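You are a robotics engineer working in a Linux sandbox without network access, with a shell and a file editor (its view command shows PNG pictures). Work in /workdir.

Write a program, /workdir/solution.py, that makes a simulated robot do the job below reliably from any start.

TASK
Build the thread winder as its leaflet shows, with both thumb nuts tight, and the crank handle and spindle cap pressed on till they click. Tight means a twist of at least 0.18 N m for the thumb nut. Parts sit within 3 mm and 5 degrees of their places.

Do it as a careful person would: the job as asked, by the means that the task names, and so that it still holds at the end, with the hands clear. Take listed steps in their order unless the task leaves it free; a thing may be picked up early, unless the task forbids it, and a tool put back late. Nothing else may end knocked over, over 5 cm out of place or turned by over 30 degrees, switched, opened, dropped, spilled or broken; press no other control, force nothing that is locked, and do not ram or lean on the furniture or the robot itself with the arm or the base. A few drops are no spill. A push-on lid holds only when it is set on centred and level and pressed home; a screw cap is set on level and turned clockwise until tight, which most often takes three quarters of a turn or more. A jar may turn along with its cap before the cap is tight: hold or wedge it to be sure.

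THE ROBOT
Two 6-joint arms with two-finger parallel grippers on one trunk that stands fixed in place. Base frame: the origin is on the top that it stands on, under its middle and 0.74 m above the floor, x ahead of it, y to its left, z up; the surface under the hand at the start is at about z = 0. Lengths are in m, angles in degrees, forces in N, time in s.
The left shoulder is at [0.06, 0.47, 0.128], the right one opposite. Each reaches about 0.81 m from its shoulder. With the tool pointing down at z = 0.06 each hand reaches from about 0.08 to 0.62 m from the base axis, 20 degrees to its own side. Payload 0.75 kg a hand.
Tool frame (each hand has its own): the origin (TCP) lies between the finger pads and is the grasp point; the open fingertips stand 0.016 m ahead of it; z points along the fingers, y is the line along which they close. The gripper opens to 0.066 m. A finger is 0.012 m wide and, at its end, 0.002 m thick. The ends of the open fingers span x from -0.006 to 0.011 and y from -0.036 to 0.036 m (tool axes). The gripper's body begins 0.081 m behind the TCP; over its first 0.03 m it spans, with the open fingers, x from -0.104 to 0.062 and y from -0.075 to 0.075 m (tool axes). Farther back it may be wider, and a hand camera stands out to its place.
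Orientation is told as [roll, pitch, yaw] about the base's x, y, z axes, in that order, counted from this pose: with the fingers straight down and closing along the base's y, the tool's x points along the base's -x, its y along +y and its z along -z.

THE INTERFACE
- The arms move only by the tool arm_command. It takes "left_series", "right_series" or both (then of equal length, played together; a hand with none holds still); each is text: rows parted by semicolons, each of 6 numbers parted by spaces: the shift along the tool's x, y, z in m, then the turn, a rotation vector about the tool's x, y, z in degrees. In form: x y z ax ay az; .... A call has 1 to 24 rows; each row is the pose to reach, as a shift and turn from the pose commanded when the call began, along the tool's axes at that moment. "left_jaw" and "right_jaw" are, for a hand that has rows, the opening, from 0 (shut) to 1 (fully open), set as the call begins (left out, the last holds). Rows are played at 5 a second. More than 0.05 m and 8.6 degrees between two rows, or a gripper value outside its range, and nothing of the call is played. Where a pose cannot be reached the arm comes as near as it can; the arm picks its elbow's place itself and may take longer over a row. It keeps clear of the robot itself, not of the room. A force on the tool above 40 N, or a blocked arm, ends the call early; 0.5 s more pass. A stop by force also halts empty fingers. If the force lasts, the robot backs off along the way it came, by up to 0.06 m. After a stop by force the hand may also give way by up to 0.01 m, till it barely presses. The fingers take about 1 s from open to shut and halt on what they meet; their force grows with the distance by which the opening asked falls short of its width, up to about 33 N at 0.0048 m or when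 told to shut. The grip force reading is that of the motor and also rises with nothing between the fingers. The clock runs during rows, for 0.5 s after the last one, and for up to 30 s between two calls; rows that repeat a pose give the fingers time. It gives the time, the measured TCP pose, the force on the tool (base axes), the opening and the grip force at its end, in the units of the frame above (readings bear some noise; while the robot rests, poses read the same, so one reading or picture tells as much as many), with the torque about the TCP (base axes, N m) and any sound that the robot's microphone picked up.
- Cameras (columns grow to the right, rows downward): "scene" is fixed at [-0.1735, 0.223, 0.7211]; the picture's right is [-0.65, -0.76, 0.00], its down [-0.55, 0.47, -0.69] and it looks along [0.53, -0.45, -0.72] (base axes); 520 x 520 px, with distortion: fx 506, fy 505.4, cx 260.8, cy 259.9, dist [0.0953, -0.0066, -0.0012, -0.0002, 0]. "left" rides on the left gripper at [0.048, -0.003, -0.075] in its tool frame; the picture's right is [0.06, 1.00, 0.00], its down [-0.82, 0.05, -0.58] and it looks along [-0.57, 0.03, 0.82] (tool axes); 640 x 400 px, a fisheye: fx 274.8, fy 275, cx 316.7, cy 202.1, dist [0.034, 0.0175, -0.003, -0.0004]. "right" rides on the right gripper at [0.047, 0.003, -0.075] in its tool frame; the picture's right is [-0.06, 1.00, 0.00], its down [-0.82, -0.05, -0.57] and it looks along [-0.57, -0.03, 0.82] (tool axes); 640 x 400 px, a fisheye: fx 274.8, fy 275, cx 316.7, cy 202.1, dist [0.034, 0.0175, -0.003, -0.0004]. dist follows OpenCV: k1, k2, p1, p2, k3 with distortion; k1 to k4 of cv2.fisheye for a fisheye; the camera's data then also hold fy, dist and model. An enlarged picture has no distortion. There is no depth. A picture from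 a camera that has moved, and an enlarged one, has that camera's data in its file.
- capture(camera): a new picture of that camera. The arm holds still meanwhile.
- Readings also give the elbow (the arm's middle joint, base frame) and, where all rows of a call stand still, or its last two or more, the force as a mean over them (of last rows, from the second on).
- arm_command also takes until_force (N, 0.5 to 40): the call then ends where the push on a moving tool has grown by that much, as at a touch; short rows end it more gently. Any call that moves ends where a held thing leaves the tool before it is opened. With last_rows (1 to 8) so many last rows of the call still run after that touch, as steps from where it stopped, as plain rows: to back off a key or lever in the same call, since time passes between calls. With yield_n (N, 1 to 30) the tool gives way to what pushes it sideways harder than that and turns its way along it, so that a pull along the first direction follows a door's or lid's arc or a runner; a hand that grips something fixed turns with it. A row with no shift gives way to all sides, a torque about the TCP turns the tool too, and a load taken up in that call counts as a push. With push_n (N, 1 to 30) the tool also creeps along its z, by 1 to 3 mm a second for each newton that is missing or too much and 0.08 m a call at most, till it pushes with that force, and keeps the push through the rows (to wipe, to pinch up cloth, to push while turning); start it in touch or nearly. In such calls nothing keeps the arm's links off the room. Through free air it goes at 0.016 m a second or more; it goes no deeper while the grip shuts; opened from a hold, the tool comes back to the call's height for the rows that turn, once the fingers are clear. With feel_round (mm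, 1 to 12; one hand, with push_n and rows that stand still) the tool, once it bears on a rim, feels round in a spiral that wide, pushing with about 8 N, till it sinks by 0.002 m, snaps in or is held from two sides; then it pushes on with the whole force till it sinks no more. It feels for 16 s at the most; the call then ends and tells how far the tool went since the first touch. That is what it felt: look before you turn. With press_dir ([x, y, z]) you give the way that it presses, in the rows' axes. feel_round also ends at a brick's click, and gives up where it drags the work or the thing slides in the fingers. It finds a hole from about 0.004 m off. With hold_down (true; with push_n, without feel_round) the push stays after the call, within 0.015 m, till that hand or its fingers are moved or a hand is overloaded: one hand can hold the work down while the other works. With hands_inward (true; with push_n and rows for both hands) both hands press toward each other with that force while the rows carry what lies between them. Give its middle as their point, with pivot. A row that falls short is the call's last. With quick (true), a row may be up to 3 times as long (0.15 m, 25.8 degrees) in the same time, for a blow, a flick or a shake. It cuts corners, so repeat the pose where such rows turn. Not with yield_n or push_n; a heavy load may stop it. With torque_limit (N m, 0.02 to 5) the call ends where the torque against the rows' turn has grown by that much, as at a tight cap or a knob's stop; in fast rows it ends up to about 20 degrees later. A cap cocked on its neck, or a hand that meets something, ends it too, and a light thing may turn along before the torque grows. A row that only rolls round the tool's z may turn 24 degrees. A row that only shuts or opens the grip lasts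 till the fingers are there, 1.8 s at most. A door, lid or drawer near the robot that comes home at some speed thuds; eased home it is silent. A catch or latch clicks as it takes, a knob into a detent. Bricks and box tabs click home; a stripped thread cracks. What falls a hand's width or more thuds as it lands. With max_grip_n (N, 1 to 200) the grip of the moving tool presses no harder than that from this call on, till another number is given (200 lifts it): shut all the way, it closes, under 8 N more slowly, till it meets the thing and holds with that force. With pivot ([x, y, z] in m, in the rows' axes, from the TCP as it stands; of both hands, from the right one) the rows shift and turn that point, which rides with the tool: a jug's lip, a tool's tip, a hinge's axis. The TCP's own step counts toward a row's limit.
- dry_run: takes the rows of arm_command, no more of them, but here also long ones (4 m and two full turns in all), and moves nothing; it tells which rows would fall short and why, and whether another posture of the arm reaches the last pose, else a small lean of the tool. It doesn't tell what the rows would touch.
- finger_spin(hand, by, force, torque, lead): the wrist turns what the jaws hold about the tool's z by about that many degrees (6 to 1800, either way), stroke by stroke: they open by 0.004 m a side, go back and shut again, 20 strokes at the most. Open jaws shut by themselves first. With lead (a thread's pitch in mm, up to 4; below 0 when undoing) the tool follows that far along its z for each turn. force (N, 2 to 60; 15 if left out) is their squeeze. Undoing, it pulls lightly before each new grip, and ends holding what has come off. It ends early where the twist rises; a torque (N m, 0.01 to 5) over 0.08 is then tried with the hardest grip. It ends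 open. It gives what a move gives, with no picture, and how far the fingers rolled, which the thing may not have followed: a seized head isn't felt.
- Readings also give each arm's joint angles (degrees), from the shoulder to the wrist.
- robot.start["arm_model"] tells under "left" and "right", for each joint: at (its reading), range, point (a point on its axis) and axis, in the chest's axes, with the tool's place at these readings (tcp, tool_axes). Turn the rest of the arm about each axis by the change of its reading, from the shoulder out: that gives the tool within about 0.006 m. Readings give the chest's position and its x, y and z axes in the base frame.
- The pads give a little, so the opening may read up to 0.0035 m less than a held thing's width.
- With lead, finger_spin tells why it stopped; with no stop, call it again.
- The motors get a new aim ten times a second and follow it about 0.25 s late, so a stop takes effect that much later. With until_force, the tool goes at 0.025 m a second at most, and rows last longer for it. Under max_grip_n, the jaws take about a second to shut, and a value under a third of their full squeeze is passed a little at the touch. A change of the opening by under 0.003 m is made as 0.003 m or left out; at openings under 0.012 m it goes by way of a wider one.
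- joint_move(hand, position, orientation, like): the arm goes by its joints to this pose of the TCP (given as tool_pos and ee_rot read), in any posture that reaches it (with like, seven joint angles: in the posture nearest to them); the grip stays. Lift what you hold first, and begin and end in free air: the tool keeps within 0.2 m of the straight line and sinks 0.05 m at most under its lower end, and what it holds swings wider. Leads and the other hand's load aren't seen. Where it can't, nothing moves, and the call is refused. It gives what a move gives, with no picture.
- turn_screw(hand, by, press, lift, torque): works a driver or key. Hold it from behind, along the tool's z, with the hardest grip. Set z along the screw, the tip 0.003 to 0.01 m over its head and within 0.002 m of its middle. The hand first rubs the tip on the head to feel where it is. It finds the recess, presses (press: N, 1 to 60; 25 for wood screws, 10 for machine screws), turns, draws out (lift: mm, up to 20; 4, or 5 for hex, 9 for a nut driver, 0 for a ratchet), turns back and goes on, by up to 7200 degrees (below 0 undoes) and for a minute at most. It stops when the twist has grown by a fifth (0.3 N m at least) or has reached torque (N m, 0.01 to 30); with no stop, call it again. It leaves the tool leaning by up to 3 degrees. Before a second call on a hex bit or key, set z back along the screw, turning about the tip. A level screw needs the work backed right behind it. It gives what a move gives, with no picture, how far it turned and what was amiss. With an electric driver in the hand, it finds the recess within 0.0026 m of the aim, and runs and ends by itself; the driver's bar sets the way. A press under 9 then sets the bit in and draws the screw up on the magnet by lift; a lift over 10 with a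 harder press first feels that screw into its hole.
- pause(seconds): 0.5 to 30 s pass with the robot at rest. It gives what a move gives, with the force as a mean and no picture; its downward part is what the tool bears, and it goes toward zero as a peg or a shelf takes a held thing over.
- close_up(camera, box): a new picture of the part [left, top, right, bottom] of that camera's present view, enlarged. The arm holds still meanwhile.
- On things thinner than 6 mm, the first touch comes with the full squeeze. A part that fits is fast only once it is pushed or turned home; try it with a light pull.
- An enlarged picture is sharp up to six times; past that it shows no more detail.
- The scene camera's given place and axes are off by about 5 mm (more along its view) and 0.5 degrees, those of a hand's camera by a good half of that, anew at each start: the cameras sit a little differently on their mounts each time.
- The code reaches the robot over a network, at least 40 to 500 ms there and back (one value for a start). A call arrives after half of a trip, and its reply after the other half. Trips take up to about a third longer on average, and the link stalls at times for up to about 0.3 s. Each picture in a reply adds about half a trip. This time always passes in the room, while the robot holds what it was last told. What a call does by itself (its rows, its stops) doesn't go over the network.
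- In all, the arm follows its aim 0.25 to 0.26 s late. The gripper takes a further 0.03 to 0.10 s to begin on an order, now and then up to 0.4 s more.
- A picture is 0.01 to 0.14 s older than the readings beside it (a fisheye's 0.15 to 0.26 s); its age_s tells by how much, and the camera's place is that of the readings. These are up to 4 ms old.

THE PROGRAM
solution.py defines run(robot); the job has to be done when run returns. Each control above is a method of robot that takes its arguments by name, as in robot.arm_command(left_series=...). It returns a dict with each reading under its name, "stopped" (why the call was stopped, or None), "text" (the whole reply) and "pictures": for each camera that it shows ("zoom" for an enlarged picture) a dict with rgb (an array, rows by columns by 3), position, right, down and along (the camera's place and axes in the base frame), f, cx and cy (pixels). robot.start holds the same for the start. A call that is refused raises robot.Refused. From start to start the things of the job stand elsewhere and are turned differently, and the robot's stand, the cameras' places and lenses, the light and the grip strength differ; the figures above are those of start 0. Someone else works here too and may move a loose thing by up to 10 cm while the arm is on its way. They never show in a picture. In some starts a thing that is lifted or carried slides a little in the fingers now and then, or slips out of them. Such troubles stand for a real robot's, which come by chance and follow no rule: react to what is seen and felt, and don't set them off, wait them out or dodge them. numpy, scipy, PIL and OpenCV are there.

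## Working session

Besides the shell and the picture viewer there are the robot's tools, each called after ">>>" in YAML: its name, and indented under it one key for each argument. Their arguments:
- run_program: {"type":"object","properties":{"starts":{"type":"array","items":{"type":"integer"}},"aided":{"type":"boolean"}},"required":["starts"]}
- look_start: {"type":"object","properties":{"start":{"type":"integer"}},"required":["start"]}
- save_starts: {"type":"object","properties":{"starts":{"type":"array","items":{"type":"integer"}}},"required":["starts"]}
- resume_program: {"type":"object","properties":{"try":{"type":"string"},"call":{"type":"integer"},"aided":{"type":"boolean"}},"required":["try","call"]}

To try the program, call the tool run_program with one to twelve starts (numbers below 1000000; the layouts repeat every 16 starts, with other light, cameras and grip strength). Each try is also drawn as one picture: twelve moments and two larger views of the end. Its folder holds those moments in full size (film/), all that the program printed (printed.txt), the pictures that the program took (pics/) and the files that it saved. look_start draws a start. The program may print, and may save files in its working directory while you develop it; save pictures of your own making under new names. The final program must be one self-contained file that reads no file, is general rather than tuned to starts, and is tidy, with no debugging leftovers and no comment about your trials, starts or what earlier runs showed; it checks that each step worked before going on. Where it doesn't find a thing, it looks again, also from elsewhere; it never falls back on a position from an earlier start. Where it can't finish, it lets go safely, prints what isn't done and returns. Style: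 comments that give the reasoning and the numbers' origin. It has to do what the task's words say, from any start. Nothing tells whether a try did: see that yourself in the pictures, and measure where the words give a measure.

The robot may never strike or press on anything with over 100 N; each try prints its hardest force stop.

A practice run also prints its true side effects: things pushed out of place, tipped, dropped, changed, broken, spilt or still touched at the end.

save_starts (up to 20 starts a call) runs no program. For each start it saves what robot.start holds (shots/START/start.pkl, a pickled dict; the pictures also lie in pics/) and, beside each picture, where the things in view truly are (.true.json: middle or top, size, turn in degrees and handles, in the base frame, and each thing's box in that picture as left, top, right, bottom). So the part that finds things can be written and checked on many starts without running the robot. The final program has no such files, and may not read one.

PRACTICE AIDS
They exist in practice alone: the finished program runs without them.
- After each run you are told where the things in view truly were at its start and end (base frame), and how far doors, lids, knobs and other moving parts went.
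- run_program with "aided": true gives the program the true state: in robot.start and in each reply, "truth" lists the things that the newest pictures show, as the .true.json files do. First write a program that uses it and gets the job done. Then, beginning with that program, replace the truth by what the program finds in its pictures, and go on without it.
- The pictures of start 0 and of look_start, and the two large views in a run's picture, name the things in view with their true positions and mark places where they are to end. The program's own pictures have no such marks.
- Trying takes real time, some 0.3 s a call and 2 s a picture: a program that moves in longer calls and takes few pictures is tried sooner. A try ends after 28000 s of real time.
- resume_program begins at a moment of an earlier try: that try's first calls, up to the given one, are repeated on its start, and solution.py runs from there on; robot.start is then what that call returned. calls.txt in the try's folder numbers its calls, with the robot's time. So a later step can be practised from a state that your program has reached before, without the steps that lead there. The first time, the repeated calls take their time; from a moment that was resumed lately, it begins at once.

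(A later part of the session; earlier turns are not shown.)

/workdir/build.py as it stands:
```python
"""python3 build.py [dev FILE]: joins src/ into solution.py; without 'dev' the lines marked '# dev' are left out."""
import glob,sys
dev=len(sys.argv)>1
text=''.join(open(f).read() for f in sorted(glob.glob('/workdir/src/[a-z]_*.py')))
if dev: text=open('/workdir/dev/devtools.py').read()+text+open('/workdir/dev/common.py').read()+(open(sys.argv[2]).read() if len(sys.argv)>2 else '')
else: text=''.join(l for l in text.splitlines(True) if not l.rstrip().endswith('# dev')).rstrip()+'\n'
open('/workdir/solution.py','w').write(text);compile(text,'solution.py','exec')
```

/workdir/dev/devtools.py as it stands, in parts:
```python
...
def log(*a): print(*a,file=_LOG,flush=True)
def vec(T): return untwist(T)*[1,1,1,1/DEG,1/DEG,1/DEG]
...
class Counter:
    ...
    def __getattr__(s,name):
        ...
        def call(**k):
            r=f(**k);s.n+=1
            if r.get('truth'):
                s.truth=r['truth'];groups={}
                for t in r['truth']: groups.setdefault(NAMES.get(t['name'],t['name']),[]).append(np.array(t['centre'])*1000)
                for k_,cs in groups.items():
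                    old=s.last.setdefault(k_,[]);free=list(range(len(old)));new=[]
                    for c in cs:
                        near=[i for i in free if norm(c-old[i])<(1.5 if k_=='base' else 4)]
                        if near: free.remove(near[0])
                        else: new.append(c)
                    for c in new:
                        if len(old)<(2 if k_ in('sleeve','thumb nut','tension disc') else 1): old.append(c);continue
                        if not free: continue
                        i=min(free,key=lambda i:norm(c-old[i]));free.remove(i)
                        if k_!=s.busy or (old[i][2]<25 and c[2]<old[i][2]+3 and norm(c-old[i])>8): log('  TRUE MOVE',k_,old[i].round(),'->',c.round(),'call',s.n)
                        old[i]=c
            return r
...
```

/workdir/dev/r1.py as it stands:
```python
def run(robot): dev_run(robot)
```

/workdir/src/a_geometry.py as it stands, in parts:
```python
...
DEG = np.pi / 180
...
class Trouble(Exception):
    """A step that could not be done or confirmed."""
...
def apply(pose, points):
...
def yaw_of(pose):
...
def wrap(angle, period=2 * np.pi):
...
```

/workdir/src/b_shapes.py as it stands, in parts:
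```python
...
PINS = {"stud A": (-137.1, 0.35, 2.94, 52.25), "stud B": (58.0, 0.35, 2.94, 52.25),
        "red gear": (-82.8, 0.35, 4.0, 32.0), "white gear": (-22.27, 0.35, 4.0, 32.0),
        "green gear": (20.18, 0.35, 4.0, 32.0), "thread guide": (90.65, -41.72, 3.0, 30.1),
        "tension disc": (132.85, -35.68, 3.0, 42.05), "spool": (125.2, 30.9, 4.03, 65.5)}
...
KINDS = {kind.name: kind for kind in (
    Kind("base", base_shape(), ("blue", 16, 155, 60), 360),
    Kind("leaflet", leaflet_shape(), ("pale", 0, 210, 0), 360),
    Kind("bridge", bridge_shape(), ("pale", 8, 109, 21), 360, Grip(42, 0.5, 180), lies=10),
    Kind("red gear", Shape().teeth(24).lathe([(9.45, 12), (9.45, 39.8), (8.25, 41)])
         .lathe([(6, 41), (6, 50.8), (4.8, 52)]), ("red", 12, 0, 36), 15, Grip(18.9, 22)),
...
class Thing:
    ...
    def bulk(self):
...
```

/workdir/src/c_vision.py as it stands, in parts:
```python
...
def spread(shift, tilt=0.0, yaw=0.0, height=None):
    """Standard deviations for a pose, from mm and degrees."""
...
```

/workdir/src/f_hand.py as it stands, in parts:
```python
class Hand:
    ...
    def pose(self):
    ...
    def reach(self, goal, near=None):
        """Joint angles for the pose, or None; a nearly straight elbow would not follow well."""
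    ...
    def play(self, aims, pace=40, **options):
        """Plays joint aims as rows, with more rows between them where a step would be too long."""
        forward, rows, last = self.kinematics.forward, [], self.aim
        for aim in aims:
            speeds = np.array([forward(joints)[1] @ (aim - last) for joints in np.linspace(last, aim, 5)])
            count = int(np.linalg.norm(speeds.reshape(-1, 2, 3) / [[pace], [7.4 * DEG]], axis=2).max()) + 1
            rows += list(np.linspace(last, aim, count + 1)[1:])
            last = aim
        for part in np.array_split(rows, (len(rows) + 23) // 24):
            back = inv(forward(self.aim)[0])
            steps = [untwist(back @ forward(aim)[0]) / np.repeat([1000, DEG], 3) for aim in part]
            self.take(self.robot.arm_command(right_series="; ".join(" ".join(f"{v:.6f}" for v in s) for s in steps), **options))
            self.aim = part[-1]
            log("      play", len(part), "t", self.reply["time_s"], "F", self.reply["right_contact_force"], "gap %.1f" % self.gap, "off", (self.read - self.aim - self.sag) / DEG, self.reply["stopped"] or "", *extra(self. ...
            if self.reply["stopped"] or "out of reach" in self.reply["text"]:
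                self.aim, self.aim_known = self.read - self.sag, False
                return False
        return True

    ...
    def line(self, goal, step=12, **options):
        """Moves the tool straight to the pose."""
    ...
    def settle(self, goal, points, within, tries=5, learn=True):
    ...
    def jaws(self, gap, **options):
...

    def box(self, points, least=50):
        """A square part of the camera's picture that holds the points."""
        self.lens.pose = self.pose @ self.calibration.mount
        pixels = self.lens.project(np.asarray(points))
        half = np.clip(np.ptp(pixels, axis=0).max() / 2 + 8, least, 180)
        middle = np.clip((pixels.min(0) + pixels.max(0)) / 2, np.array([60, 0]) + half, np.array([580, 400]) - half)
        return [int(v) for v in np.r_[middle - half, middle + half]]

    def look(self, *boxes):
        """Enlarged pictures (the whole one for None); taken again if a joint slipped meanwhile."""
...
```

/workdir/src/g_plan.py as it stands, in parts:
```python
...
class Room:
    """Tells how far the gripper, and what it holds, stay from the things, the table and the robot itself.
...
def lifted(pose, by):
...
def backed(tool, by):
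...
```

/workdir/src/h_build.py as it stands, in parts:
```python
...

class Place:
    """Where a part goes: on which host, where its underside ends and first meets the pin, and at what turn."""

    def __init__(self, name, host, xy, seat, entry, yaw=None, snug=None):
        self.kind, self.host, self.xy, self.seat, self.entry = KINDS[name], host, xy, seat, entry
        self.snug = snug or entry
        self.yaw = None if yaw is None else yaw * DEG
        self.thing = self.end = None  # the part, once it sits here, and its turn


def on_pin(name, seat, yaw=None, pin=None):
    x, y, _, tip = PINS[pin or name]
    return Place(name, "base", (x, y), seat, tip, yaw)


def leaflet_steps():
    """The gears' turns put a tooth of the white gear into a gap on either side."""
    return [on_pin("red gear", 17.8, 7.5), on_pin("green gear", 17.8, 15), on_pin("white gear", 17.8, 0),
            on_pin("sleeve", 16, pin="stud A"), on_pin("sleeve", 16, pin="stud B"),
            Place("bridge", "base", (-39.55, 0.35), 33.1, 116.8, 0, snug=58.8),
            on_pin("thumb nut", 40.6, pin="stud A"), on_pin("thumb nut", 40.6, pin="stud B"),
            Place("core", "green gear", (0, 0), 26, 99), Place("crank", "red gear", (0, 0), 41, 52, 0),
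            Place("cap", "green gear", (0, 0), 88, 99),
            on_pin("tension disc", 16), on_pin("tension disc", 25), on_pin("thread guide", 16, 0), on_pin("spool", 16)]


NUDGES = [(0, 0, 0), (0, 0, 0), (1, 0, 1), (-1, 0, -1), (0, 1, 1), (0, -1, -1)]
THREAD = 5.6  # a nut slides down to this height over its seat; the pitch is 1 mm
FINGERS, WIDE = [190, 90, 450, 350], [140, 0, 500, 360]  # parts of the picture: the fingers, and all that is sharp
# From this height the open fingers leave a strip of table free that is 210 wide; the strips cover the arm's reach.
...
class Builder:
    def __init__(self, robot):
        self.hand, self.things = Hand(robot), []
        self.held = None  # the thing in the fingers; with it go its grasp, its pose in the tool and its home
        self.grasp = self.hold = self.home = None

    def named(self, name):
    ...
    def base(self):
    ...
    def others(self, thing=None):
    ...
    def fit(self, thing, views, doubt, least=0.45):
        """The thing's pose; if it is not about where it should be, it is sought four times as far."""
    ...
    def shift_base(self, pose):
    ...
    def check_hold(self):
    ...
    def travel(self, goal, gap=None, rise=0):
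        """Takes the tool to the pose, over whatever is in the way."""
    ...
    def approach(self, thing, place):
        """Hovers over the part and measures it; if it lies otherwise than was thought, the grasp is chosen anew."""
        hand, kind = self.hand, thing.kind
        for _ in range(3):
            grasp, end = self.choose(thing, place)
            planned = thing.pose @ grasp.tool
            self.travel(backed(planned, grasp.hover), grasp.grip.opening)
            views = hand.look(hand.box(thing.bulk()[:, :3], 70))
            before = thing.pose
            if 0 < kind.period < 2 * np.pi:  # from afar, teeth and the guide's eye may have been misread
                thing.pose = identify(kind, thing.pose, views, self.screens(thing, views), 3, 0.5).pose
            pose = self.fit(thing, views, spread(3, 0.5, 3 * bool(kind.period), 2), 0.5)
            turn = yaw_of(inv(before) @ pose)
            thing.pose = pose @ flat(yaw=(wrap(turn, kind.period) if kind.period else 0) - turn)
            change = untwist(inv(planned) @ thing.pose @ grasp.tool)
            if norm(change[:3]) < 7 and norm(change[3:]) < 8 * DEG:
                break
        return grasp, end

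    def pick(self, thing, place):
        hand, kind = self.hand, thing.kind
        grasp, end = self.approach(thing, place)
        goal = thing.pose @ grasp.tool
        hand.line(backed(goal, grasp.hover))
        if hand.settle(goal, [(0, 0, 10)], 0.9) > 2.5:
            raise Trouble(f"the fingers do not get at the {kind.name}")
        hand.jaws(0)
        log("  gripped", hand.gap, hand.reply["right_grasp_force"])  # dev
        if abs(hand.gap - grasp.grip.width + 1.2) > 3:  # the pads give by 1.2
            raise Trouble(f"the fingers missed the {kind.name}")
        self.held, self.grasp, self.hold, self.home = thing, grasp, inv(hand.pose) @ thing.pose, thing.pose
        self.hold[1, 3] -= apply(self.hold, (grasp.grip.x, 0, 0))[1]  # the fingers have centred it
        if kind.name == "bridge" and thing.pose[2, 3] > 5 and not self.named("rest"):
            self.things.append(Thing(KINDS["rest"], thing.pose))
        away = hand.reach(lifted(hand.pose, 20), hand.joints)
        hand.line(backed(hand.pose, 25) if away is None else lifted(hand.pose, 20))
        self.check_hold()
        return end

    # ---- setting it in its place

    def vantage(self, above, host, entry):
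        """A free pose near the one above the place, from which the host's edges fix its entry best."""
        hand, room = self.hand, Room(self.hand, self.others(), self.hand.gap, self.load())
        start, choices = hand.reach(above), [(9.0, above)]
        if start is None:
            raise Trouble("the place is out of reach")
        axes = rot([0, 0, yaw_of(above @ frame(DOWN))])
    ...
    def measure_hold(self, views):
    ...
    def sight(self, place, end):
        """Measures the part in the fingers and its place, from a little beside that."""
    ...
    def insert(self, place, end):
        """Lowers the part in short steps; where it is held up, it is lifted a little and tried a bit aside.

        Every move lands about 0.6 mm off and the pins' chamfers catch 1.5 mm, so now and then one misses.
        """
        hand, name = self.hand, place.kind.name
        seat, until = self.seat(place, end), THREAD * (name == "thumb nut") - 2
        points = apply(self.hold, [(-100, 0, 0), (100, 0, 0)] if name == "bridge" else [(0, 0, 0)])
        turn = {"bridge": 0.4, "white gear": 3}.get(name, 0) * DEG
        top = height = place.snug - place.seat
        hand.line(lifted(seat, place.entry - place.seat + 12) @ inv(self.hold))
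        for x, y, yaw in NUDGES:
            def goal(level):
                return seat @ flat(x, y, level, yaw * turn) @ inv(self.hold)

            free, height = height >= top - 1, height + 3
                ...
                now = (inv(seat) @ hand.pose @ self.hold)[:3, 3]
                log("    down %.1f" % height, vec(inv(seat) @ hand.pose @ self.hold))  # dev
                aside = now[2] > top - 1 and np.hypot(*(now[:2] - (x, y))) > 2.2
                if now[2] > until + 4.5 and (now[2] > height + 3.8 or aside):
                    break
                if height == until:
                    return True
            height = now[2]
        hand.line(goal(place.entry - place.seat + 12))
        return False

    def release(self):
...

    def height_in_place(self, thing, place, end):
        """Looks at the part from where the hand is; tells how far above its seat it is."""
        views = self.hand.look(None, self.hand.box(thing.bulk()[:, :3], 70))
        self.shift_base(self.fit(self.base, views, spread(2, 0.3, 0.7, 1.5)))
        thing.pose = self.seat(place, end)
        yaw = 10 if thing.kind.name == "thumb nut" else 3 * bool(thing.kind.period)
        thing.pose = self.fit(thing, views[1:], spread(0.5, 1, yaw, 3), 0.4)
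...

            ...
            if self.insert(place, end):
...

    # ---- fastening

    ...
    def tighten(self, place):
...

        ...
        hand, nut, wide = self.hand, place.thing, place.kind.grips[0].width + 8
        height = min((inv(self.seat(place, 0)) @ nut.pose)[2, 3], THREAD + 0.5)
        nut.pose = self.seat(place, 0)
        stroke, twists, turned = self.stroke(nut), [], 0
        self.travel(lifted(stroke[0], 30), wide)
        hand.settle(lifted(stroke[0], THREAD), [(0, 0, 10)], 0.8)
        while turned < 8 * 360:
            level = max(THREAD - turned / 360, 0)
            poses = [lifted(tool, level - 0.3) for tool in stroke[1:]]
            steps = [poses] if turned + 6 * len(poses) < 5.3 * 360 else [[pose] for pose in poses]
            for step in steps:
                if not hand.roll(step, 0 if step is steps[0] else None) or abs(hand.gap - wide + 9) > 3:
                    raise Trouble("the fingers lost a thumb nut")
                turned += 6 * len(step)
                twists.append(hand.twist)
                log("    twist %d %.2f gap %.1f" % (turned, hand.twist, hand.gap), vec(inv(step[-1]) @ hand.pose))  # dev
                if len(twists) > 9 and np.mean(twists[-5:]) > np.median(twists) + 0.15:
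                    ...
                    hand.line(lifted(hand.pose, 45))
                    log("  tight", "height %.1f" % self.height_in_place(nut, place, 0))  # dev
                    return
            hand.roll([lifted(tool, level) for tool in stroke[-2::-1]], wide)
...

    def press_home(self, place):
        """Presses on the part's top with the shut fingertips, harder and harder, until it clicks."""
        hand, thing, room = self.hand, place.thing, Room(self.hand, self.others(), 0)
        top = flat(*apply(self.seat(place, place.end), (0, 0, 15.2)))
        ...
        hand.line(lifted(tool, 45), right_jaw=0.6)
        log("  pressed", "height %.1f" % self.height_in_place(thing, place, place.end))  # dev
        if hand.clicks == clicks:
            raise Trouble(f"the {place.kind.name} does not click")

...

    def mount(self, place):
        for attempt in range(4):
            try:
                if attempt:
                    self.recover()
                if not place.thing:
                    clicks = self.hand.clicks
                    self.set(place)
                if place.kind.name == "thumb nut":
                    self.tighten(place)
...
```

View /tmp/a.png

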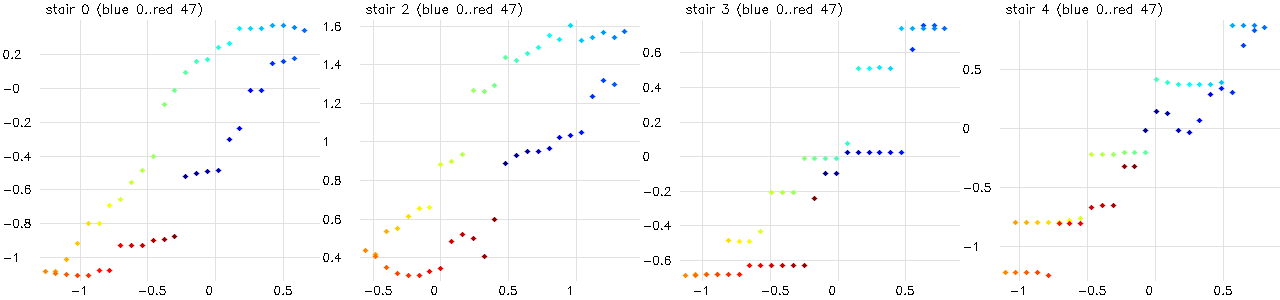

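```bash
cd /workdir
python3 - <<'E'
p='src/h_build.py';s=open(p).read()
def rep(a,b,c=1):
    global s
    assert s.count(a)>=1,a
    s=s.replace(a,b)
def between(a,b,new):
    global s
    i=s.index(a);j=s.index(b,i);s=s[:i]+new+s[j:]
rep('hand.box(thing.bulk()[:, :3], 70)','hand.box(thing.bulk()[:, :3])')
between('class Place:','def on_pin','''class Place:
    """Where a part goes: on which host, where its underside ends and first meets the pin, and at what turn.

    snug is where it first fits closely; proud is how far it stays over its seat until it is fastened.
    """

    def __init__(self, name, host, xy, seat, entry, yaw=None, snug=None, proud=0.0):
        self.kind, self.host, self.xy, self.seat, self.entry = KINDS[name], host, xy, seat, entry
        self.snug, self.proud = snug or entry, proud
        self.yaw = None if yaw is None else yaw * DEG
        self.thing, self.end = None, self.yaw or 0.0  # the part, once it is on its pin, and its turn
        self.sits = False


''')
between('def on_pin','def leaflet_steps','''def on_pin(name, seat, yaw=None, pin=None, proud=0.0):
    x, y, _, tip = PINS[pin or name]
    return Place(name, "base", (x, y), seat, tip, yaw, proud=proud)


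''')
rep('on_pin("thumb nut", 40.6, pin="stud A"), on_pin("thumb nut", 40.6, pin="stud B"),','on_pin("thumb nut", 40.6, pin="stud A", proud=5.6), on_pin("thumb nut", 40.6, pin="stud B", proud=5.6),')
rep('''Place("crank", "red gear", (0, 0), 41, 52, 0),
            Place("cap", "green gear", (0, 0), 88, 99),''','''Place("crank", "red gear", (0, 0), 41, 52, 0, proud=2.0),
            Place("cap", "green gear", (0, 0), 89.5, 99, proud=2.0),''')
rep('''THREAD = 5.6  # a nut slides down to this height over its seat; the pitch is 1 mm
''','')
rep('self.grasp = self.hold = self.home = None','self.grasp = self.hold = self.home = None')
between('    def pick(self','    # ---- setting it in its place','''    def pick(self, thing, grasp, lift):
        hand, kind = self.hand, thing.kind
        goal = thing.pose @ grasp.tool
        hand.line(backed(goal, grasp.hover))
        if hand.settle(goal, [(0, 0, 10)], 1.0, 8) > 3:
            raise Trouble(f"the fingers do not get at the {kind.name}")
        hand.jaws(0)
        log("  gripped", hand.gap, hand.reply["right_grasp_force"])  # dev
        if abs(hand.gap - grasp.grip.width + 1.2) > 3:  # the pads give by 1.2
            raise Trouble(f"the fingers missed the {kind.name}")
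        self.held, self.grasp, self.hold = thing, grasp, inv(hand.pose) @ thing.pose
        self.hold[1, 3] -= apply(self.hold, (grasp.grip.x, 0, 0))[1]  # the fingers have centred it
        if not thing.fitted:
            self.home = thing.pose
        if kind.name == "bridge" and not thing.fitted and thing.pose[2, 3] > 5 and not self.named("rest"):
            self.things.append(Thing(KINDS["rest"], thing.pose))
        thing.fitted = False
        away = hand.reach(lifted(hand.pose, lift), hand.joints)
        hand.line(backed(hand.pose, 25) if away is None else lifted(hand.pose, lift))
        self.check_hold()

''')
rep('''        seat, until = self.seat(place, end), THREAD * (name == "thumb nut") - 2
''','''        seat, until = self.seat(place, end), place.proud - 2
''')
between('    def height_in_place','    # ---- fastening','''    def is_down(self, place, end):
        """Whether the part itself went down, and not only the fingers along it."""
        hand, thing = self.hand, self.held
        thing.pose = hand.pose @ self.hold
        self.measure_hold(hand.look(hand.box(thing.bulk()[:, :3])))
        off = inv(self.seat(place, end)) @ thing.pose
        log("  down", vec(off))  # dev
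        return off[2, 3] < place.proud + 4

    def inspect(self, place):
        """Looks at the part on its pin from where the hand is; whether it is down and turned as it should be."""
        thing, kind = place.thing, place.kind
        views = self.hand.look(None, self.hand.box(thing.bulk()[:, :3]))
        self.shift_base(self.fit(self.base, views, spread(2, 0.3, 0.7, 1.5)))
        yaw = 10 if kind.name == "thumb nut" else 3 * bool(kind.period)
        seat = self.seat(place, yaw_of(inv(self.base.pose) @ thing.pose))
        thing.pose = lifted(seat, (inv(seat) @ thing.pose)[2, 3])
        thing.pose = self.fit(thing, views[1:], spread(0.5, 1, yaw, 3), 0.4)
        off = inv(self.seat(place, place.end)) @ thing.pose
        log("  placed", kind.name, vec(off))  # dev
        turn = wrap(yaw_of(off), kind.period) if kind.name in ("crank", "thread guide") else 0
        return off[2, 3] < place.proud + 3.5 and abs(turn) < 3.5 * DEG

    def set(self, place):
        """Fetches a part and lets it down into its place; one that sits badly there is taken up again."""
        hand, name = self.hand, place.kind.name
        loose = [thing for thing in self.named(name) if not thing.fitted]
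        if not (place.thing or loose):
            raise Trouble(f"no {name} is to be seen")
        thing = place.thing or min(loose, key=lambda other: other.pose[0, 3])
        grasp, end = self.approach(thing, place)
        if place.thing and self.inspect(place):
            return
        over = (inv(self.seat(place, end)) @ thing.pose)[2, 3]
        lift, place.thing = place.entry - place.seat - over + 12 if place.thing else 20, None
        self.pick(thing, grasp, lift)
        for _ in range(3):
            self.sight(place, end)
            if self.insert(place, end) and self.is_down(place, end):
                break
            hand.line(lifted(self.seat(place, end), place.entry - place.seat + 12) @ inv(self.hold))
        else:
            raise Trouble(f"the {name} does not go on")
        self.release()
        place.thing, place.end, thing.fitted = thing, end, True
        if not self.inspect(place):
            raise Trouble(f"the {name} does not sit right")

''')
rep('''        hand.line(goal(place.entry - place.seat + 12))
        return False''','''        return False''')
rep('''        height = min((inv(self.seat(place, 0)) @ nut.pose)[2, 3], THREAD + 0.5)
        nut.pose = self.seat(place, 0)
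        stroke, twists, turned = self.stroke(nut), [], 0
        self.travel(lifted(stroke[0], 30), wide)
        hand.settle(lifted(stroke[0], THREAD), [(0, 0, 10)], 0.8)
        while turned < 8 * 360:
            level = max(THREAD - turned / 360, 0)
            poses = [lifted(tool, level - 0.3) for tool in stroke[1:]]
            steps = [poses] if turned + 6 * len(poses) < 5.3 * 360 else [[pose] for pose in poses]
''','''        nut.pose = self.seat(place, 0)
        stroke, twists, level = self.stroke(nut), [], max(place.proud - place.turned / 360, 0)
        self.travel(lifted(stroke[0], 30), wide)
        hand.settle(lifted(stroke[0], level), [(0, 0, 10)], 0.8)
        while len(twists) < 200:
            level = max(place.proud - place.turned / 360, 0)  # the pitch is 1 mm
            poses = [lifted(tool, level - 0.3) for tool in stroke[1:]]
            steps = [poses] if len(twists) > 4 and place.turned + 6 * len(poses) < 5.3 * 360 else [[pose] for pose in poses]
''')
rep('''                turned += 6 * len(step)''','''                place.turned += 6 * len(step)''')
rep('(turned, hand.twist','(place.turned, hand.twist')
rep('''len(twists) > 4 and place.turned''','''place.turned''')
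rep('''                    log("  tight", "height %.1f" % self.height_in_place(nut, place, 0))  # dev
''','''                    log("  tight", place.turned)  # dev
''')
rep("        self.sits = False\n","        self.sits, self.turned = False, 0\n")
rep('''        log("  pressed", "height %.1f" % self.height_in_place(thing, place, place.end))  # dev
''','''        log("  pressed", self.inspect(place))  # dev
''')
rep('hand, thing, room = self.hand, place.thing, Room(self.hand, self.others(), 0)','hand, room = self.hand, Room(self.hand, self.others(), 0)')
rep('''    def mount(self, place):
        for attempt in range(4):''','''    def mount(self, place):
        clicks = self.hand.clicks
        for attempt in range(5):''')
rep('''                if not place.thing:
                    clicks = self.hand.clicks
                    self.set(place)
''','''                if not place.sits:
                    self.set(place)
                    place.sits = True
''')
open(p,'w').write(s)
p='src/f_hand.py';s=open(p).read()
print(s[:200])
E
sed -i 's/def box(self, points, least=50)/def box(self, points, least=90)/' src/*.py; grep -n "least=90" src/*.py; grep -n THREAD src/*.py
cat > show.sh <<'E'
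#!/bin/bash
# show.sh dir : the main events of a log
grep -E "^=== step 15|TROUBLE|TRUE MOVE|JUDGE|Error|stopped|missing \['" $1/log.txt | sed 's/  */ /g' | cut -c1-${2:-150} | head -${3:-25}
E
python3 build.py dev dev/r1.py
```

```text
class Hand:
    """The right arm, steered joint by joint, and its camera.

    A joint rests anywhere within the slack of its friction around its aim plus a sag. So each move
    aims past the goal by
src/f_hand.py:149:    def box(self, points, least=90):
```

>>> run_program:
  starts: [66,67,68,69]
  aided: true

```text
start 66: the program ran to its end; ended at 1433 s after 903 calls; force stops 0; side effects: none; picture: runs/042_start66/film.png
truly, at the start (base frame, m): winder base middle [0.25, -0.224, 0.033], turned -82.0 degrees; large red gear middle [0.239, 0.011, 0.026], turned -89.0 degrees; white gear middle [0.361, 0.005, 0.006], turned -87.0 degrees; green spindle gear middle [0.431, 0.037, 0.05], turned -97.0 degrees; bridge plate middle [0.381, -0.154, 0.014], turned -91.0 degrees; spacer sleeve middle [0.442, -0.032, 0.009], turned -100.0 degrees; spacer sleeve middle [0.473, -0.086, 0.009], turned -97.0 degrees; empty yellow core middle [0.317, -0.421, 0.031], turned -110.0 degrees; thread guide middle [0.341, -0.495, 0.036], turned -82.0 degrees; tension disc middle [0.395, -0.373, 0.005], turned -95.0 degrees; tension disc middle [0.433, -0.313, 0.005], turned -97.0 degrees; teal thread spool middle [0.464, -0.412, 0.046], turned -82.0 degrees; thumb nut middle [0.468, -0.125, 0.007], turned 88.0 degrees; thumb nut middle [0.457, -0.194, 0.007], turned 104.0 degrees; crank handle middle [0.197, -0.502, 0.019], turned -86.0 degrees; spindle cap middle [0.263, -0.465, 0.008], turned 91.0 degrees
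truly, at the end (base frame, m): winder base middle [0.25, -0.224, 0.033], turned -81.0 degrees; large red gear middle [0.238, -0.142, 0.044], turned -104.0 degrees; white gear middle [0.247, -0.202, 0.024], turned 110.0 degrees; green spindle gear middle [0.253, -0.244, 0.068], turned -95.0 degrees; bridge plate middle [0.244, -0.184, 0.037], turned -81.0 degrees; spacer sleeve middle [0.23, -0.089, 0.024], turned -107.0 degrees; spacer sleeve middle [0.259, -0.281, 0.024], turned -89.0 degrees; empty yellow core middle [0.253, -0.243, 0.076], turned -72.0 degrees; thread guide middle [0.222, -0.319, 0.052], turned 98.0 degrees; tension disc middle [0.235, -0.36, 0.021], turned 138.0 degrees; tension disc middle [0.234, -0.36, 0.03], turned -164.0 degrees; teal thread spool middle [0.298, -0.342, 0.062], turned -14.0 degrees; thumb nut middle [0.259, -0.281, 0.047], turned -34.0 degrees; thumb nut middle [0.23, -0.089, 0.047], turned 0.0 degrees; crank handle middle [0.235, -0.124, 0.078], turned -82.0 degrees; spindle cap middle [0.253, -0.244, 0.116], turned 129.0 degrees
core [-0.9 -0.4  1.2] yaw 0; tension disc [-1.  -1.4  0. ] yaw 0; spool [-1.1 -2.   0. ] yaw 0

start 67: the program ran to its end; ended at 1755 s after 1084 calls; force stops 0; side effects: none; picture: runs/042_start67/film.png
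truly, at the start (base frame, m): winder base middle [0.243, -0.222, 0.033], turned -79.0 degrees; large red gear middle [0.212, -0.001, 0.026], turned -92.0 degrees; white gear middle [0.326, 0.007, 0.006], turned -70.0 degrees; green spindle gear middle [0.463, 0.077, 0.05], turned -59.0 degrees; bridge plate middle [0.399, -0.163, 0.014], turned -88.0 degrees; spacer sleeve middle [0.443, 0.008, 0.009], turned -127.0 degrees; spacer sleeve middle [0.478, -0.071, 0.009], turned -88.0 degrees; empty yellow core middle [0.194, -0.469, 0.031], turned -70.0 degrees; thread guide middle [0.409, -0.462, 0.036], turned -76.0 degrees; tension disc middle [0.467, -0.251, 0.005], turned -77.0 degrees; tension disc middle [0.469, -0.402, 0.005], turned -98.0 degrees; teal thread spool middle [0.379, -0.342, 0.046], turned -54.0 degrees; thumb nut middle [0.464, -0.15, 0.007], turned 81.0 degrees; thumb nut middle [0.472, -0.197, 0.007], turned 87.0 degrees; crank handle middle [0.339, -0.505, 0.019], turned -125.0 degrees; spindle cap middle [0.314, -0.43, 0.008], turned 52.0 degrees
truly, at the end (base frame, m): winder base middle [0.243, -0.222, 0.033], turned -79.0 degrees; large red gear middle [0.228, -0.141, 0.044], turned -102.0 degrees; white gear middle [0.239, -0.199, 0.024], turned 157.0 degrees; green spindle gear middle [0.247, -0.241, 0.068], turned -63.0 degrees; bridge plate middle [0.236, -0.183, 0.037], turned -80.0 degrees; spacer sleeve middle [0.218, -0.087, 0.024], turned 138.0 degrees; spacer sleeve middle [0.254, -0.279, 0.024], turned -4.0 degrees; empty yellow core middle [0.247, -0.241, 0.076], turned -15.0 degrees; thread guide middle [0.219, -0.318, 0.052], turned -80.0 degrees; tension disc middle [0.233, -0.358, 0.021], turned -97.0 degrees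; tension disc middle [0.233, -0.358, 0.03], turned 75.0 degrees; teal thread spool middle [0.296, -0.338, 0.062], turned -44.0 degrees; thumb nut middle [0.218, -0.087, 0.047], turned 37.0 degrees; thumb nut middle [0.254, -0.278, 0.047], turned 5.0 degrees; crank handle middle [0.223, -0.123, 0.078], turned -76.0 degrees; spindle cap middle [0.247, -0.241, 0.116], turned 122.0 degrees
red gear: the red gear is not where it should be
crank [ 0.4 -0.1  0.2] yaw 3; spool [-1.2 -1.   0. ] yaw 0

start 68: the program ran to its end; ended at 1695 s after 1005 calls; force stops 0; side effects: none; picture: runs/042_start68/film.png
truly, at the start (base frame, m): winder base middle [0.259, -0.235, 0.033], turned -95.0 degrees; large red gear middle [0.213, -0.01, 0.026], turned -105.0 degrees; white gear middle [0.388, 0.006, 0.006], turned -82.0 degrees; green spindle gear middle [0.469, 0.069, 0.05], turned -88.0 degrees; bridge plate middle [0.389, -0.2, 0.014], turned -86.0 degrees; spacer sleeve middle [0.453, -0.009, 0.009], turned -83.0 degrees; spacer sleeve middle [0.33, -0.028, 0.009], turned -56.0 degrees; empty yellow core middle [0.294, -0.457, 0.031], turned -91.0 degrees; thread guide middle [0.421, -0.404, 0.036], turned -55.0 degrees; tension disc middle [0.374, -0.357, 0.005], turned -105.0 degrees; tension disc middle [0.45, -0.34, 0.005], turned -96.0 degrees; teal thread spool middle [0.401, -0.487, 0.046], turned -80.0 degrees; thumb nut middle [0.453, -0.119, 0.007], turned 92.0 degrees; thumb nut middle [0.462, -0.188, 0.007], turned 88.0 degrees; crank handle middle [0.229, -0.479, 0.019], turned -70.0 degrees; spindle cap middle [0.365, -0.413, 0.008], turned 80.0 degrees
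truly, at the end (base frame, m): winder base middle [0.259, -0.235, 0.033], turned -95.0 degrees; large red gear middle [0.266, -0.153, 0.044], turned -117.0 degrees; white gear middle [0.261, -0.213, 0.024], turned 119.0 degrees; green spindle gear middle [0.257, -0.255, 0.068], turned -80.0 degrees; bridge plate middle [0.263, -0.195, 0.037], turned -95.0 degrees; spacer sleeve middle [0.255, -0.292, 0.024], turned -72.0 degrees; spacer sleeve middle [0.271, -0.098, 0.024], turned -30.0 degrees; empty yellow core middle [0.257, -0.255, 0.076], turned -50.0 degrees; thread guide middle [0.21, -0.321, 0.052], turned 86.0 degrees; tension disc middle [0.213, -0.364, 0.021], turned -122.0 degrees; tension disc middle [0.213, -0.364, 0.03], turned -10.0 degrees; teal thread spool middle [0.279, -0.361, 0.062], turned -55.0 degrees; thumb nut middle [0.271, -0.099, 0.047], turned -155.0 degrees; thumb nut middle [0.255, -0.293, 0.047], turned -9.0 degrees; crank handle middle [0.268, -0.134, 0.078], turned -95.0 degrees; spindle cap middle [0.257, -0.255, 0.116], turned 106.0 degrees
crank: the fingers missed the crank
spool: the spool is not where it should be
all within 1.5 mm

start 69: the program ran to its end; ended at 1890 s after 1014 calls; force stops 0; side effects: none; picture: runs/042_start69/film.png
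truly, at the start (base frame, m): winder base middle [0.238, -0.233, 0.033], turned -95.0 degrees; large red gear middle [0.231, 0.021, 0.026], turned -97.0 degrees; white gear middle [0.389, -0.024, 0.006], turned -114.0 degrees; green spindle gear middle [0.373, 0.077, 0.05], turned -86.0 degrees; bridge plate middle [0.371, -0.196, 0.014], turned -92.0 degrees; spacer sleeve middle [0.461, -0.011, 0.009], turned -93.0 degrees; spacer sleeve middle [0.323, 0.022, 0.009], turned -103.0 degrees; empty yellow core middle [0.255, -0.452, 0.031], turned -92.0 degrees; thread guide middle [0.353, -0.374, 0.036], turned -102.0 degrees; tension disc middle [0.44, -0.289, 0.005], turned -81.0 degrees; tension disc middle [0.383, -0.458, 0.005], turned -112.0 degrees; teal thread spool middle [0.41, -0.403, 0.046], turned -94.0 degrees; thumb nut middle [0.459, -0.131, 0.007], turned 92.0 degrees; thumb nut middle [0.448, -0.219, 0.007], turned 93.0 degrees; crank handle middle [0.186, -0.486, 0.019], turned -117.0 degrees; spindle cap middle [0.299, -0.507, 0.008], turned 79.0 degrees
truly, at the end (base frame, m): winder base middle [0.238, -0.233, 0.033], turned -95.0 degrees; large red gear middle [0.245, -0.15, 0.044], turned -103.0 degrees; white gear middle [0.24, -0.21, 0.024], turned 96.0 degrees; green spindle gear middle [0.236, -0.252, 0.068], turned -80.0 degrees; bridge plate middle [0.241, -0.193, 0.037], turned -95.0 degrees; spacer sleeve middle [0.233, -0.29, 0.024], turned -25.0 degrees; spacer sleeve middle [0.25, -0.096, 0.024], turned -77.0 degrees; empty yellow core middle [0.236, -0.252, 0.076], turned -51.0 degrees; thread guide middle [0.188, -0.318, 0.052], turned 85.0 degrees; tension disc middle [0.191, -0.361, 0.03], turned 125.0 degrees; tension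 disc middle [0.191, -0.361, 0.021], turned 110.0 degrees; teal thread spool middle [0.257, -0.359, 0.062], turned -67.0 degrees; thumb nut middle [0.233, -0.29, 0.047], turned -13.0 degrees; thumb nut middle [0.25, -0.096, 0.047], turned 89.0 degrees; crank handle middle [0.247, -0.132, 0.078], turned -95.0 degrees; spindle cap middle [0.236, -0.252, 0.116], turned 166.0 degrees
thumb nut: the thumb nut slipped out of the fingers
core [-1.1 -0.7  1.2] yaw 0; thread guide [-1.6 -0.7  0. ] yaw 0; spool [-1.3 -1.   0. ] yaw 0
```

```bash
cd /workdir; for r in 66 67 68 69; do echo "-- $r"; ./show.sh runs/042_start$r; done; grep -h -E "^  (placed|down|tight|pressed)" runs/042_start66/log.txt | sed 's/  */ /g' | cut -c1-90
```

```text
-- 66
=== step 15 end call 900 t 1428.0 cpu 94
JUDGE core [-0.9 -0.4 1.2] yaw 0; tension disc [-1. -1.4 0. ] yaw 0; spool [-1.1 -2. 0. ] yaw 0
-- 67
 TROUBLE red gear the red gear is not where it should be call 48
=== step 15 end call 1081 t 1749.3 cpu 122
JUDGE crank [ 0.4 -0.1 0.2] yaw 3; spool [-1.2 -1. 0. ] yaw 0
-- 68
 TRUE MOVE crank [ 229. -479. 19.] -> [ 195. -541. 19.] call 715
 TROUBLE crank the fingers missed the crank call 716
 TROUBLE spool the spool is not where it should be call 925
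=== step 15 end call 1002 t 1689.1 cpu 112
JUDGE all within 1.5 mm
-- 69
 survey: missing ['green gear'] [('leaflet', 484.0, -185.0), ('bridge', 357.0, -187.0), ('red gear', 213.0, 27.0), ('white gear', 372.0, -14.0), ('spo
 play 4 t 485.9 F [-1.6, -0.1, -0.4] gap 0.0 off [ 0.01 0.2 0.03 0.1 -0.09 -0.08] stopped in row 4 (right hand): the held thing left the tool; the com
 TROUBLE thumb nut the thumb nut slipped out of the fingers call 275
=== step 15 end call 1011 t 1883.6 cpu 152
JUDGE core [-1.1 -0.7 1.2] yaw 0; thread guide [-1.6 -0.7 0. ] yaw 0; spool [-1.3 -1. 0. ] yaw 0
 down [-0.31 -0.28 0.4 -0.35 0.18 -0.2 ]
 placed red gear [-0.27 -0.11 0.74 -0.06 0.42 -0.34]
 down [ 0.02 0.46 -0.14 -1.3 0.8 1.01]
 placed green gear [-0.23 -0.52 0.84 -0.26 0.49 1.17]
 down [-0.24 -1.21 0.29 -0.27 0.19 0.14]
 placed white gear [-0.02 -0.61 0.37 0.22 -0.41 0.25]
 down [ 0.32 0.48 0.1 -0.02 -0.12 0.15]
 placed sleeve [0.45 0.1 1.12 0.21 0. 0.15]
 down [ 0.34 -0.12 0.26 -0.63 0.09 -0.09]
 placed sleeve [ 0.29 -0.04 0.68 0.26 0.23 -0.09]
 down [-1.01 0.38 0.03 0.06 -0.39 0.09]
 placed bridge [-0.65 0.29 -0.2 -0.25 0.02 0.08]
 down [-0.08 0.35 6.61 0. -0.09 -0.12]
 placed thumb nut [-0.11 0.12 7.01 0.12 0.09 -0.05]
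 tight 2250
 down [0.28 0.39 7.73 0.11 0.13 0.04]
 placed thumb nut [ 0.11 0.09 7.89 -0.06 0.28 0.07]
 tight 2232
 down [ 0.9 0.79 2.07 -0.03 -0.31 -0.21]
 placed core [-0.01 -0.35 0.98 0.27 -0.43 -0.21]
 down [ 1.13 -0.28 1.14 -1.44 -2.03 -0.48]
 placed crank [ 0.27 0.34 2.07 -0.78 -3.52 -0.46]
 placed crank [-0.41 0.41 -0.13 -0.18 -0.58 -0.39]
 pressed True
 down [ 1.16 0.2 2.26 0.07 -0.17 0.05]
 placed cap [-0.42 -1.18 1.81 0.59 -0.42 0.05]
 placed cap [-0.79 -1.8 0.33 0.82 -0.6 0.05]
 pressed True
 down [-0.62 -0.27 0.1 0.5 -0.06 0.1 ]
 placed tension disc [-0.18 -0.1 1.14 0.53 -0.1 0.1 ]
 down [-0.31 -0.09 0.83 -0.08 0.06 0.05]
 placed tension disc [-0.14 -0.21 1.56 0.25 -0.31 0.05]
 down [-1.1 0.67 1.79 -0.55 -0.12 0.05]
 placed thread guide [-0.3 0.33 2.06 -0.33 -0.11 -0.58]
 down [-0.01 0.74 1.84 0.52 0.34 0.11]
 placed spool [ 0.46 0.4 0.75 -0.9 -0.29 0.11]
```

View /workdir/runs/042_start69/film.png

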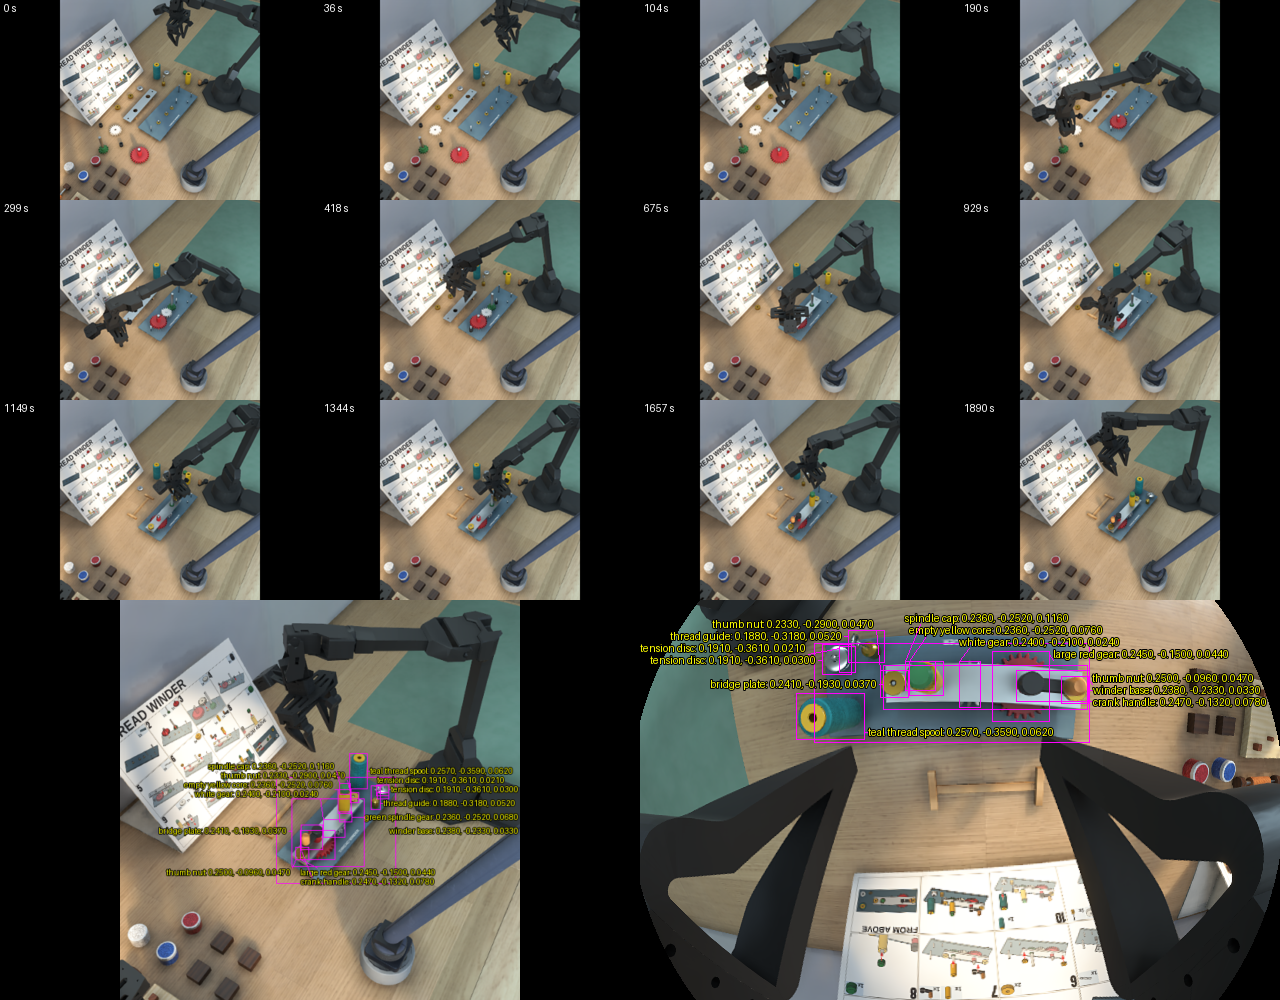

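```bash
cd /workdir; sed -i 's/(old\[i\]\[2\]<25 and c\[2\]<old\[i\]\[2\]+3 and norm(c-old\[i\])>8)/(abs(c[2]-old[i][2])<1.5 and norm(c-old[i])>8)/' dev/devtools.py; grep -B9 "TROUBLE thumb" runs/042_start69/log.txt | sed 's/  */ /g'| cut -c1-420; grep -A14 "TROUBLE thumb" runs/042_start69/log.txt | grep -v "play\|route" | head -3 | cut -c1-200;  grep -E "candidate thumb|choose thumb" runs/042_start69/log.txt | cut -c1-150; echo; grep -B14 "TROUBLE crank" runs/042_start68/log.txt | sed 's/  */ /g'| cut -c1-160; echo;  grep -B8 "TROUBLE spool" runs/042_start68/log.txt | sed 's/  */ /g'| cut -c1-160; grep "choose spool" runs/042_start68/log.txt | cut -c1-160; grep "candidate green" runs/042_start69/log.txt
```

```text
 play 8 t 477.3 F [-1.3, -1.6, -0.2] gap 43.7 off [ 0.09 -0.1 0.1 -0.07 0.07 -0.04] 
 fit thumb nut 1 share 0.85 n 136 moved [ 0.01 0.01 0.01 0.04 -0.04 -0.02] sd [0.19 0.12 0.5 0.48 0.46 1.34]
 snap 40 thumb nut
 play 3 t 480.7 F [0.7, -0.4, 0.4] gap 43.7 off [ 0.07 -0.01 -0.09 0.01 0.25 -0.13] 
 play 6 t 482.7 F [-0.2, -0.6, -0.9] gap 43.7 off [ 0.04 0.37 -0.16 0.04 0. 0.18] 
 settle [0.87] sag [ 0.12 0.9 0.67 -0.1 -0.14 0.15] slack [0.31 0.73 0.42 0.12 0.16 0.18]
 play 1 t 484.1 F [0.6, 0.5, 0.2] gap 25.2 off [ 0.02 0.25 -0.12 0.04 0.02 0.16] 
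 gripped 25.2 19.9
 play 4 t 485.9 F [-1.6, -0.1, -0.4] gap 0.0 off [ 0.01 0.2 0.03 0.1 -0.09 -0.08] stopped in row 4 (right hand): the held thing left the tool; the commanded pose is now the measured one stopped in row 4 (right hand): the held thing left the tool; the commanded pose is now the measured one
 TROUBLE thumb nut the thumb nut slipped out of the fingers call 275
  TROUBLE thumb nut the thumb nut slipped out of the fingers call 275
    candidate thumb nut 0.96 0.73 n 379 [ 434.11 -208.81    0.79]
    candidate thumb nut 0.96 0.67 n 412 [ 443.53 -120.13    1.42]
    candidate thumb nut 0.97 0.73 n 785 [ 433.95 -208.55    1.79]
    candidate thumb nut 0.95 0.71 n 627 [ 443.37 -120.07    2.27]
  choose thumb nut score 12.2 grip,pitch,turn,end,src,dst [  0.     0.   180.   330.    13.26  12.31] at [ 433.95 -208.55    1.79]
  choose thumb nut score 12.1 grip,pitch,turn,end,src,dst [  0.     0.   180.   330.    12.32  12.31] at [ 435.65 -209.42    2.07]
    candidate thumb nut 0.97 0.78 n 809 [ 435.04 -206.49    1.53]
    candidate thumb nut 0.95 0.75 n 630 [ 443.63 -119.77    1.61]
  choose thumb nut score 12.2 grip,pitch,turn,end,src,dst [  0.     0.   180.   330.    13.26  12.31] at [ 435.04 -206.49    1.53]
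  choose thumb nut score 11.1 grip,pitch,turn,end,src,dst [  0.     0.   180.   330.    11.3   12.31] at [ 436.38 -207.47    1.78]
  choose thumb nut score 9.9 grip,pitch,turn,end,src,dst [  0.    -8.   180.     0.    13.31  12.01] at [ 443.63 -119.77    1.61]
  choose thumb nut score 9.9 grip,pitch,turn,end,src,dst [  0.    -8.   180.     0.    13.37  12.01] at [ 445.62 -120.73    1.96]

 placed core [-0.19 0.42 0.48 0.12 -0.16 0.09]
=== step 9 crank call 708 t 1227.0 cpu 62
 choose crank score 10.6 grip,pitch,turn,end,src,dst [ 1. 0. 90. 0. 13.92 13.67] at [ 237.96 -491.19 -0.46]
 route rise 75 spare 7.3 ends [10.71 25.3 ]
 play 15 t 1231.9 F [1.6, 1.5, -1.9] gap 36.7 off [ 0.27 0.25 -0.15 0.08 -0.04 0.19] 
 look again 1.476056732744962
 fit crank 1 share 0.89 n 210 moved [-0.14 -0.06 2.36 0.2 0.05 0.22] sd [0.17 0.14 0.39 0.34 0.33 0.23]
 snap 59 crank
 play 3 t 1236.2 F [-2.0, 1.2, -0.3] gap 36.7 off [ 0.36 -0.17 -0.04 -0.04 -0.19 0.44] 
 TRUE MOVE crank [ 229. -479. 19.] -> [ 195. -541. 19.] call 715
 play 6 t 1238.0 F [-1.5, -2.8, -3.4] gap 36.7 off [-0.11 0.01 0.05 -0.15 0.01 0.16] 
 settle [0.87] sag [-0.22 0.92 0.15 -0.2 -0.05 0.14] slack [0.4 0.49 0.61 0.1 0.22 0.16]
 play 1 t 1239.3 F [-1.3, 0.1, -2.5] gap 0.0 off [ 0. -0.04 0.08 0.26 -0.02 -0.57] 
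 gripped 0.0 23.0
 TROUBLE crank the fingers missed the crank call 716

 play 4 t 1561.9 F [4.5, -0.3, -2.3] gap 35.9 off [ 0.04 0.08 -0.01 -0.01 -0.17 -0.01] 
 vantage 37 cost 0.57 (28, 0, 0)
 route rise 45 spare 0.1 ends [53.41 13.98]
 play 12 t 1565.8 F [3.4, 0.8, -0.8] gap 35.9 off [-0.21 0.29 -0.16 -0.07 -0.19 -0.32] 
 fit spool 1 share 0.26 n 195 moved [ 0.02 0.21 -0.3 1.55 2.04 0. ] sd [0.37 0.27 0.26 0.2 0.27 0. ]
 snap 98 spool
 fit spool 4 share 0.24 n 191 moved [ 1.47 -0.46 -12.23 -0.14 -3.35 -0. ] sd [0.45 0.36 0.37 0.24 0.3 0. ]
 snap 99 spool
 TROUBLE spool the spool is not where it should be call 925
  choose spool score 14.0 grip,pitch,turn,end,src,dst [  0.     0.     0.   120.    13.99  13.99] at [ 403.25 -478.71    0.81]
  choose spool score 14.0 grip,pitch,turn,end,src,dst [  0.     0.     0.   120.    13.99  13.99] at [ 406.64 -477.11    0.57]
    candidate green gear 0.43 0.28 n 697 [ 292.93 -499.27    0.41]
    candidate green gear 0.88 0.69 n 424 [353.83  85.96   1.19]
```

```bash
cd /workdir; rm -f /tmp/a.png; python3 mont.py /tmp/a.png 2 0.8 runs/042_start68/fits/098_0_spool.png $(ls runs/042_start68/fits/*spool.png | tail -3); grep -h "^    fit" runs/042_start6*/log.txt | python3 -c "
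import sys,re,collections,numpy as np
D=collections.defaultdict(list)
for l in sys.stdin:
    m=re.match(r' +fit (.*) (\d) share ([\d.]+) n (\d+)',l)
    if m[2]=='1': D[m[1]].append(float(m[3]))
for k,v in D.items(): print(k,len(v),np.sort(v)[:6],np.median(v))"
```

```text
base 141 [0.45 0.61 0.62 0.62 0.63 0.63] 0.8
red gear 22 [0.09 0.61 0.67 0.72 0.77 0.79] 0.82
green gear 26 [0.52 0.68 0.7  0.72 0.73 0.74] 0.82
white gear 16 [0.65 0.69 0.71 0.72 0.72 0.73] 0.74
sleeve 32 [0.61 0.7  0.72 0.72 0.74 0.76] 0.85
bridge 16 [0.82 0.84 0.87 0.91 0.93 0.95] 0.985
thumb nut 41 [0.24 0.43 0.7  0.71 0.71 0.71] 0.81
core 18 [0.82 0.82 0.83 0.86 0.87 0.87] 0.89
crank 23 [0.21 0.33 0.33 0.34 0.48 0.65] 0.79
cap 20 [0.74 0.77 0.8  0.83 0.83 0.83] 0.88
tension disc 32 [0.7  0.76 0.77 0.78 0.79 0.79] 0.87
thread guide 16 [0.65 0.68 0.69 0.7  0.7  0.72] 0.73
spool 18 [0.26 0.59 0.61 0.61 0.65 0.66] 0.705
```

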